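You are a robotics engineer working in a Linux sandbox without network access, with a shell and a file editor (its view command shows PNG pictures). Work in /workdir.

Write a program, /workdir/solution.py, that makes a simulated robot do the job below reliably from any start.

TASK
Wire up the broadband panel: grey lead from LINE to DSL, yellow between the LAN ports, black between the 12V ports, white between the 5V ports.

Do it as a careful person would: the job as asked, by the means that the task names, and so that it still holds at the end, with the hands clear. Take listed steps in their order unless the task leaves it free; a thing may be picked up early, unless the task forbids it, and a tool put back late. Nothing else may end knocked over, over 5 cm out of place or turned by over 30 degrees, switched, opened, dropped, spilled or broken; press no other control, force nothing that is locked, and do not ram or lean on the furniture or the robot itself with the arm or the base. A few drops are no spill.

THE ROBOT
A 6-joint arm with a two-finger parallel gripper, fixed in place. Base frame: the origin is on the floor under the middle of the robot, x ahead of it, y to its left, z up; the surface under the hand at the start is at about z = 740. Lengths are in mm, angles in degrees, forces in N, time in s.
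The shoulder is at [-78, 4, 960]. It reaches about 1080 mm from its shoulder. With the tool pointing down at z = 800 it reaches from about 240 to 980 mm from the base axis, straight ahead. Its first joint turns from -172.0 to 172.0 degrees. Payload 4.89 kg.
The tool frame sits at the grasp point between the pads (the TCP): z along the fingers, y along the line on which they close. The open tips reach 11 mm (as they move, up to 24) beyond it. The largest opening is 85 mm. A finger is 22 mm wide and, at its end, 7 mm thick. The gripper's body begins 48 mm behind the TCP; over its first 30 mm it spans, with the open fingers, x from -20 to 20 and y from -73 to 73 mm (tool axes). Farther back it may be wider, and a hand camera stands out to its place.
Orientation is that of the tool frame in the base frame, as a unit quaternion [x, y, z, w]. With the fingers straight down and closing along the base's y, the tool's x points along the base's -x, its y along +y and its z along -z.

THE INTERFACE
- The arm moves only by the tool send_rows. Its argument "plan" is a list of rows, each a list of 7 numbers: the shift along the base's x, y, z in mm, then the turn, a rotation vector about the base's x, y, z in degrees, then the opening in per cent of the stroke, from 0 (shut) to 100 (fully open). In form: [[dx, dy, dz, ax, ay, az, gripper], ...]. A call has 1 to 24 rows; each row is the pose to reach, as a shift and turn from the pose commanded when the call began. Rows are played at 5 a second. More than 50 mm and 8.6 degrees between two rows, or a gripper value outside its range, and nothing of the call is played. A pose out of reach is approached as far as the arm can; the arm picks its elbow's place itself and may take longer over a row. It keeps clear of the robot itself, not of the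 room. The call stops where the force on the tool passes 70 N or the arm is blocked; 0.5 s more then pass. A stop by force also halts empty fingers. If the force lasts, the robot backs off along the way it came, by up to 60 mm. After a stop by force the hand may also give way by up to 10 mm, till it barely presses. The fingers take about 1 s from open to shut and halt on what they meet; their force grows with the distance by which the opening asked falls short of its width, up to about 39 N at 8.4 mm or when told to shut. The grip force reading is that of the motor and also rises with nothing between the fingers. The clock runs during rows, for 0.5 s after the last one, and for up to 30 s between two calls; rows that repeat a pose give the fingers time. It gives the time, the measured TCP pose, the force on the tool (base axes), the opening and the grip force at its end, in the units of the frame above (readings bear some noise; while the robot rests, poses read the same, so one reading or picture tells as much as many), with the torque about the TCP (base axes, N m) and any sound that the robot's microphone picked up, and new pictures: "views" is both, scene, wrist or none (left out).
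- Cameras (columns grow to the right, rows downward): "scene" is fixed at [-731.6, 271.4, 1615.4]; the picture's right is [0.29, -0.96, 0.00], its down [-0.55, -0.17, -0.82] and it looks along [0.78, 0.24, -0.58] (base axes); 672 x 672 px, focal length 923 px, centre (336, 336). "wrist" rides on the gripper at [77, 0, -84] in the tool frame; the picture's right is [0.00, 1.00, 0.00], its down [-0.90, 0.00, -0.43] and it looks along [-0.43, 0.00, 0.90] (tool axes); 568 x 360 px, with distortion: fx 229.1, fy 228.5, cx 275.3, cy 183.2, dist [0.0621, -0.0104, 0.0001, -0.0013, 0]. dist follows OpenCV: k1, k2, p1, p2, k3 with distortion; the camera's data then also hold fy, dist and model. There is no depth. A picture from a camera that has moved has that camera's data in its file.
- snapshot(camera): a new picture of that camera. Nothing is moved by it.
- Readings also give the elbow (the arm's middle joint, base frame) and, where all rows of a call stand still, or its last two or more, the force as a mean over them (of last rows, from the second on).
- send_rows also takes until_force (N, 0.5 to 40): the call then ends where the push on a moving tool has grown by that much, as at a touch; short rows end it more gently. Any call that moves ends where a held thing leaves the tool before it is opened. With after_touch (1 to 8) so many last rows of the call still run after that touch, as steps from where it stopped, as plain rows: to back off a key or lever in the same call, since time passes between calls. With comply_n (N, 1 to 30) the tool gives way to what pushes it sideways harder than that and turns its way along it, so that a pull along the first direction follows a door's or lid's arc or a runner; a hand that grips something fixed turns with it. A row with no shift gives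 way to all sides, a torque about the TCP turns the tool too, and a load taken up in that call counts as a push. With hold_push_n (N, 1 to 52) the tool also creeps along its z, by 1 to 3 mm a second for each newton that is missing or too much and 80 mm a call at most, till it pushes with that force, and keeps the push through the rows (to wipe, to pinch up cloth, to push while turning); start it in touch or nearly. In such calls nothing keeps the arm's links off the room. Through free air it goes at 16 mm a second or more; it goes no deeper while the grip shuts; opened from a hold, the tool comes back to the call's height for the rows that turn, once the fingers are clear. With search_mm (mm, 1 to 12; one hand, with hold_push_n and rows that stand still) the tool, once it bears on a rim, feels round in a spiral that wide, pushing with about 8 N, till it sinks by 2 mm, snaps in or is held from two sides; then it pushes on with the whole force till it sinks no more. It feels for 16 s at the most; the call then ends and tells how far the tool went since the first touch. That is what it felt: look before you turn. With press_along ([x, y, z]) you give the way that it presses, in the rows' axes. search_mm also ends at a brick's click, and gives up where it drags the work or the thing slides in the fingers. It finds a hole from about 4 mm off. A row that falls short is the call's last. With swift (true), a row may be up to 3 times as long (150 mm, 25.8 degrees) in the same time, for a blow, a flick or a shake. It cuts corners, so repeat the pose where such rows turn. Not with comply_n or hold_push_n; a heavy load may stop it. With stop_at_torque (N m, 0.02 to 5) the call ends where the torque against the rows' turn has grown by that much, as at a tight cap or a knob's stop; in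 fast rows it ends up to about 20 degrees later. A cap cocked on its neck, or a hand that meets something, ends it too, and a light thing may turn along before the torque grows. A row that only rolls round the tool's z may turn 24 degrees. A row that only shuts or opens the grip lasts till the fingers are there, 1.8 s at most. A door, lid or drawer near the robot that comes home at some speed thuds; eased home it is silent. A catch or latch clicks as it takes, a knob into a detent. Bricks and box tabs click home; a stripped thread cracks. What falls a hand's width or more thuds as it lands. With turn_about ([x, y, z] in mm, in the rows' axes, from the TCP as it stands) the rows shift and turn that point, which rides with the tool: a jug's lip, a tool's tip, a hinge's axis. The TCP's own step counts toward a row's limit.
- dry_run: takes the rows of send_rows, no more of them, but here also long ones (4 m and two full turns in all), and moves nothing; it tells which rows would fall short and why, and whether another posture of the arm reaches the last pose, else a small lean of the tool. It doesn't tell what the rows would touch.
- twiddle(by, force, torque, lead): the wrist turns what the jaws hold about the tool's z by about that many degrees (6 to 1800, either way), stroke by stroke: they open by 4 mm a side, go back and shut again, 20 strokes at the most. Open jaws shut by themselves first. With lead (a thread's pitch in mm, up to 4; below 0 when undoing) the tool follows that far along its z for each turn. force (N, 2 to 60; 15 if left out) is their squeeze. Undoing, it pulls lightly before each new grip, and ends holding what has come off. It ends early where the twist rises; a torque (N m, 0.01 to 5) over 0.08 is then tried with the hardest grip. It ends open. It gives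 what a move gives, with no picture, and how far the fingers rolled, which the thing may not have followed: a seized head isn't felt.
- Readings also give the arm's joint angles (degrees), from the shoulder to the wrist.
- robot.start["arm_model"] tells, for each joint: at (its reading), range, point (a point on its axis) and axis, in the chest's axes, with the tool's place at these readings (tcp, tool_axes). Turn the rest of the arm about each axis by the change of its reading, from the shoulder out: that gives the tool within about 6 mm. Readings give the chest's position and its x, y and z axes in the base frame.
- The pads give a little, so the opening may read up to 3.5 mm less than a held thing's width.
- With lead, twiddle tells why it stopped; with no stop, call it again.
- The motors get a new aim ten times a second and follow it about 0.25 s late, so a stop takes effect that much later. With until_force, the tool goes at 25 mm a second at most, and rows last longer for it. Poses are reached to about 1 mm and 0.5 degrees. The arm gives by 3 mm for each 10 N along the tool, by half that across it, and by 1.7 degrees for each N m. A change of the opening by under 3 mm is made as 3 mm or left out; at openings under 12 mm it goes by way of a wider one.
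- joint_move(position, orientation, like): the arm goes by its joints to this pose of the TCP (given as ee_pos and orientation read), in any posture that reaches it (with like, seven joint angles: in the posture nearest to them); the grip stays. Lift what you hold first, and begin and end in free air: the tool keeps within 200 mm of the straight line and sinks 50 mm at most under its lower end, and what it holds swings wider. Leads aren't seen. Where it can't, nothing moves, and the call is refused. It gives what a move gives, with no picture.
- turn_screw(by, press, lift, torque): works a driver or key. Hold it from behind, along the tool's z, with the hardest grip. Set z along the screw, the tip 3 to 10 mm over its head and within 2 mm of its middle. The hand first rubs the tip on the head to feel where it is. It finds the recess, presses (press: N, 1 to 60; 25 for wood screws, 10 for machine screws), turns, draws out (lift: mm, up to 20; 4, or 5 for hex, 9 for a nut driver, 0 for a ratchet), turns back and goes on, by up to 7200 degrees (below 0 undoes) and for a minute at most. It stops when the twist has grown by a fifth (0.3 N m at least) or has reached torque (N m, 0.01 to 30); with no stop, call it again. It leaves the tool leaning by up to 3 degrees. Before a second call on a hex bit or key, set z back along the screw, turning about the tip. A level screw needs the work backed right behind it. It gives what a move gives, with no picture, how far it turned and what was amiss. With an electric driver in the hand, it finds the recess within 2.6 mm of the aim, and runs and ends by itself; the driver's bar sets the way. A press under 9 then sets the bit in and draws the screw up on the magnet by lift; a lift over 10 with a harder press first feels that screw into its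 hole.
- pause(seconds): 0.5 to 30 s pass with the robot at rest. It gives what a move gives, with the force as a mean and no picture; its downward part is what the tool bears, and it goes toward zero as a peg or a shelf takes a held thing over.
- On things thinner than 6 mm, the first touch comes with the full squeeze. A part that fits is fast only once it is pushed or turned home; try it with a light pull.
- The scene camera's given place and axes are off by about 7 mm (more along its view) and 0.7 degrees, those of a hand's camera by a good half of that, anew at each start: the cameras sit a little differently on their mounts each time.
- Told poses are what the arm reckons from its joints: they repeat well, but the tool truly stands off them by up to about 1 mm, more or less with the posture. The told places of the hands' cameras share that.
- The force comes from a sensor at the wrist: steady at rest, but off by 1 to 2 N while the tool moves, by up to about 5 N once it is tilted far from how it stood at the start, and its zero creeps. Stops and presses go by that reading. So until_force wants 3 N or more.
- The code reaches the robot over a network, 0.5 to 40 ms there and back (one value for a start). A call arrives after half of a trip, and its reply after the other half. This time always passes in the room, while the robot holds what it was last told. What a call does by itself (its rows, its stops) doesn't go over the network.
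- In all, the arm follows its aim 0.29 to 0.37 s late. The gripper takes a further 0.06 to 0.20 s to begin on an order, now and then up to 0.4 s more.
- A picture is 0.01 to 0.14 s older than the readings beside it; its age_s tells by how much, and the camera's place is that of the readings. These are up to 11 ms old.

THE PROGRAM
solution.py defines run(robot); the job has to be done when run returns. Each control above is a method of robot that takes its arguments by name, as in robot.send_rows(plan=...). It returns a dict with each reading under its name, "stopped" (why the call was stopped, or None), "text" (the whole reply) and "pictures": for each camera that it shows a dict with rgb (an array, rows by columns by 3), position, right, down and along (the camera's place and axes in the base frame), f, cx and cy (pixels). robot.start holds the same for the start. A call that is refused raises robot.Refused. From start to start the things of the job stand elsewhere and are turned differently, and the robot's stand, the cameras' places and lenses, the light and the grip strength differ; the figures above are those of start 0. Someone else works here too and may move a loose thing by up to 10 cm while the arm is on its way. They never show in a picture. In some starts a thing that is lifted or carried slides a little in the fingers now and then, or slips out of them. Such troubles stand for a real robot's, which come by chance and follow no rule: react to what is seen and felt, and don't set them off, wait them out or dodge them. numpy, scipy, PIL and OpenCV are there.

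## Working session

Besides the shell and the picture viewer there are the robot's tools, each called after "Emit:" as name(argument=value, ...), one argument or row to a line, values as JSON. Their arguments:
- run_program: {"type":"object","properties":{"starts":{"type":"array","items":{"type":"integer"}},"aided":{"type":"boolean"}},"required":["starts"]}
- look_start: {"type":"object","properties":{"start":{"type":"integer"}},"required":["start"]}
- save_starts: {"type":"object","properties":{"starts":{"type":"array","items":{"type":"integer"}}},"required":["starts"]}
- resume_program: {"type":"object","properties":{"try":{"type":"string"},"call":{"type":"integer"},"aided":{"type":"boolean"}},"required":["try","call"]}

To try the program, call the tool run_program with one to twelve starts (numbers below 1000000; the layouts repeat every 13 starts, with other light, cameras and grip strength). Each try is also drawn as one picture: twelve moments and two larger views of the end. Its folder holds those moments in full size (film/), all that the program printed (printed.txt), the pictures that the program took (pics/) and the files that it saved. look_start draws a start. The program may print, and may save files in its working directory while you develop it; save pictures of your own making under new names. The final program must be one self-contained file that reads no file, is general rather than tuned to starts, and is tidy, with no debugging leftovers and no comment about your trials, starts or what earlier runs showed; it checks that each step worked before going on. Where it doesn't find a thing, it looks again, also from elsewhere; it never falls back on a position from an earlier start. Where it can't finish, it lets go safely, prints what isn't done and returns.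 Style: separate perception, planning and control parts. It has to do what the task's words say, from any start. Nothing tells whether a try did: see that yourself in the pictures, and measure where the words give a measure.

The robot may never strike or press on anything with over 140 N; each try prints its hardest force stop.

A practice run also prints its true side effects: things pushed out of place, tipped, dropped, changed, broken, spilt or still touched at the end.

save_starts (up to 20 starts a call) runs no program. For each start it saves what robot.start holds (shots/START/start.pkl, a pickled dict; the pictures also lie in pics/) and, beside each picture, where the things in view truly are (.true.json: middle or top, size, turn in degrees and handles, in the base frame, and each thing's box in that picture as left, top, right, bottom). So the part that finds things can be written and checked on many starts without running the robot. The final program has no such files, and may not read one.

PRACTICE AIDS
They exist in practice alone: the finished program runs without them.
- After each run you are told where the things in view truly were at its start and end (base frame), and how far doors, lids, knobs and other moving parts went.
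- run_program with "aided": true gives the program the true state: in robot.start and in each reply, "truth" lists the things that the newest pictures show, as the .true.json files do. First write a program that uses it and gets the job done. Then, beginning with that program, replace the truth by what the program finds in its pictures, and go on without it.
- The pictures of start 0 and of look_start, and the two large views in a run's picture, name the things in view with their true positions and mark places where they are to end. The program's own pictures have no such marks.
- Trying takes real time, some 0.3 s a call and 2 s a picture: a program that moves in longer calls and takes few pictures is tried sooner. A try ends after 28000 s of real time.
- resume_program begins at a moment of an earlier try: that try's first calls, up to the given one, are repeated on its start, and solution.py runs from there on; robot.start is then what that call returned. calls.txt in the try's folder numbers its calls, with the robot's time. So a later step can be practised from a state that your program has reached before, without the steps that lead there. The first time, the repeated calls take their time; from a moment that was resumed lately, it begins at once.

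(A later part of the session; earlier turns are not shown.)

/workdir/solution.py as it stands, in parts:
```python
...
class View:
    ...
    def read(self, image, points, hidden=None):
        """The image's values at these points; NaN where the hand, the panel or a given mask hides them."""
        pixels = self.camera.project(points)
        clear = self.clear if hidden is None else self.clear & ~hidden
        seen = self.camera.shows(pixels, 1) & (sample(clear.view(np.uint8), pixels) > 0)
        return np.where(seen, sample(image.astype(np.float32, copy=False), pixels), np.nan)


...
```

View /workdir/runs/036_start4006/film.png

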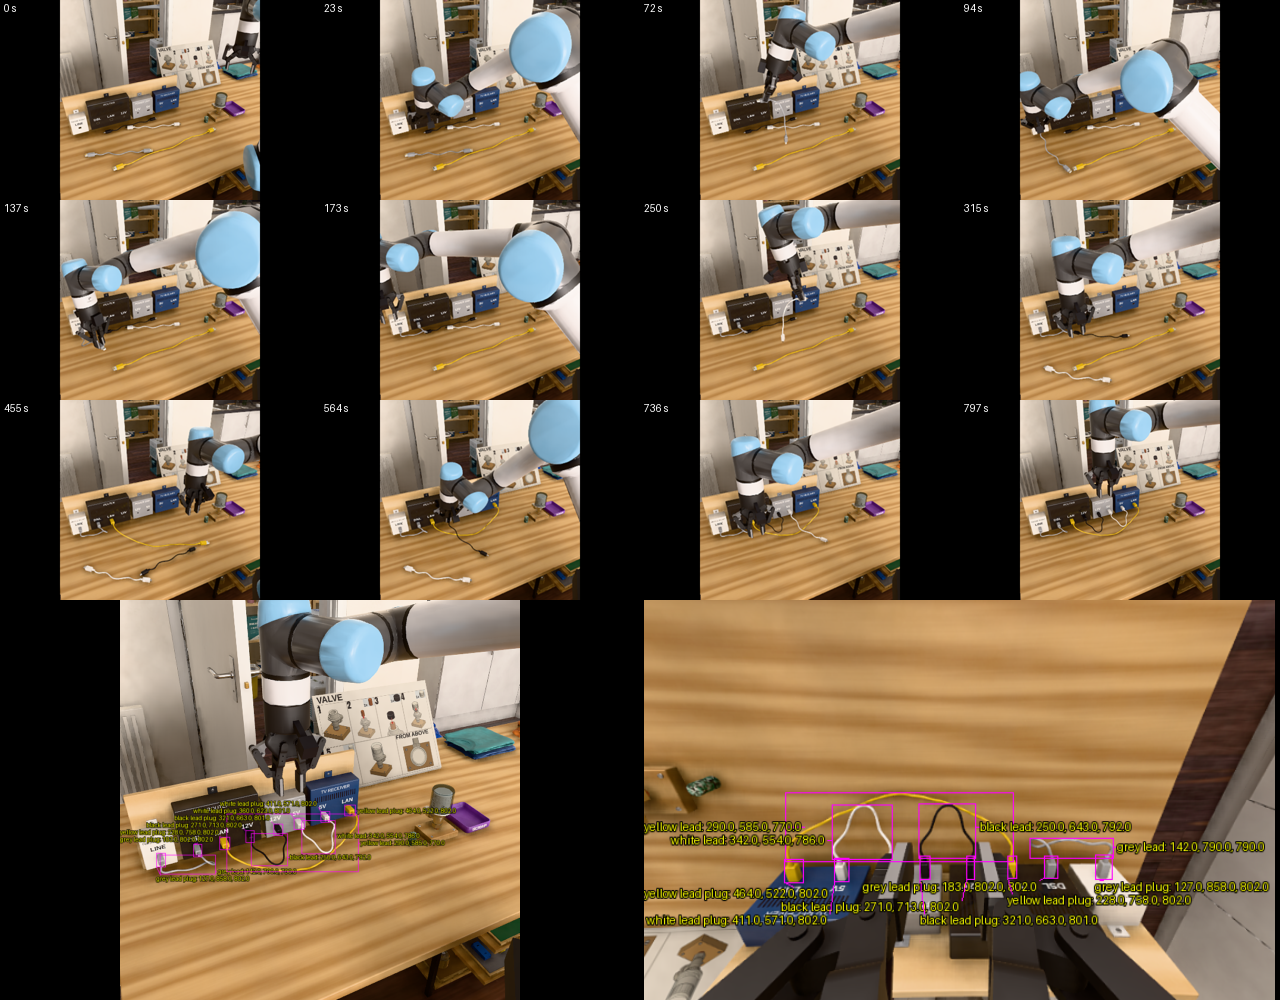

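View /workdir/runs/037_start14026/film.png

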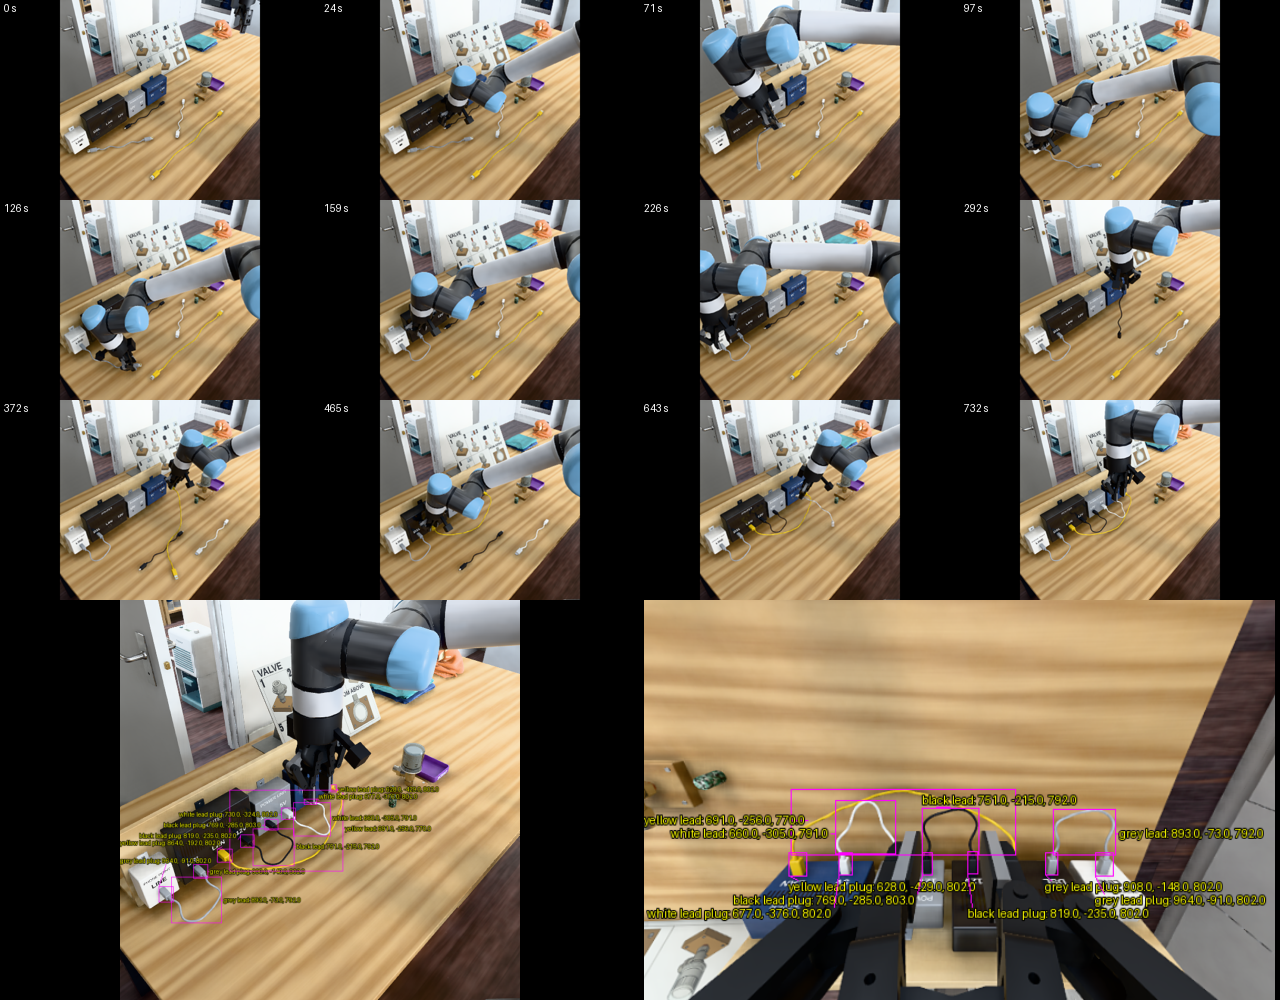

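```bash
cd /workdir && md5sum solution.py dev/final_v8.py && python3 -c "import ast;ast.parse(open('solution.py').read());print('parses')" && wc -l solution.py && grep -nE "open\(|truth|pickle|imwrite|imread|np\.load|np\.save" solution.py | head
```

```text
9f25a73b21319e4a4ab05c5463be9305  solution.py
9f25a73b21319e4a4ab05c5463be9305  dev/final_v8.py
parses
1916 solution.py
```

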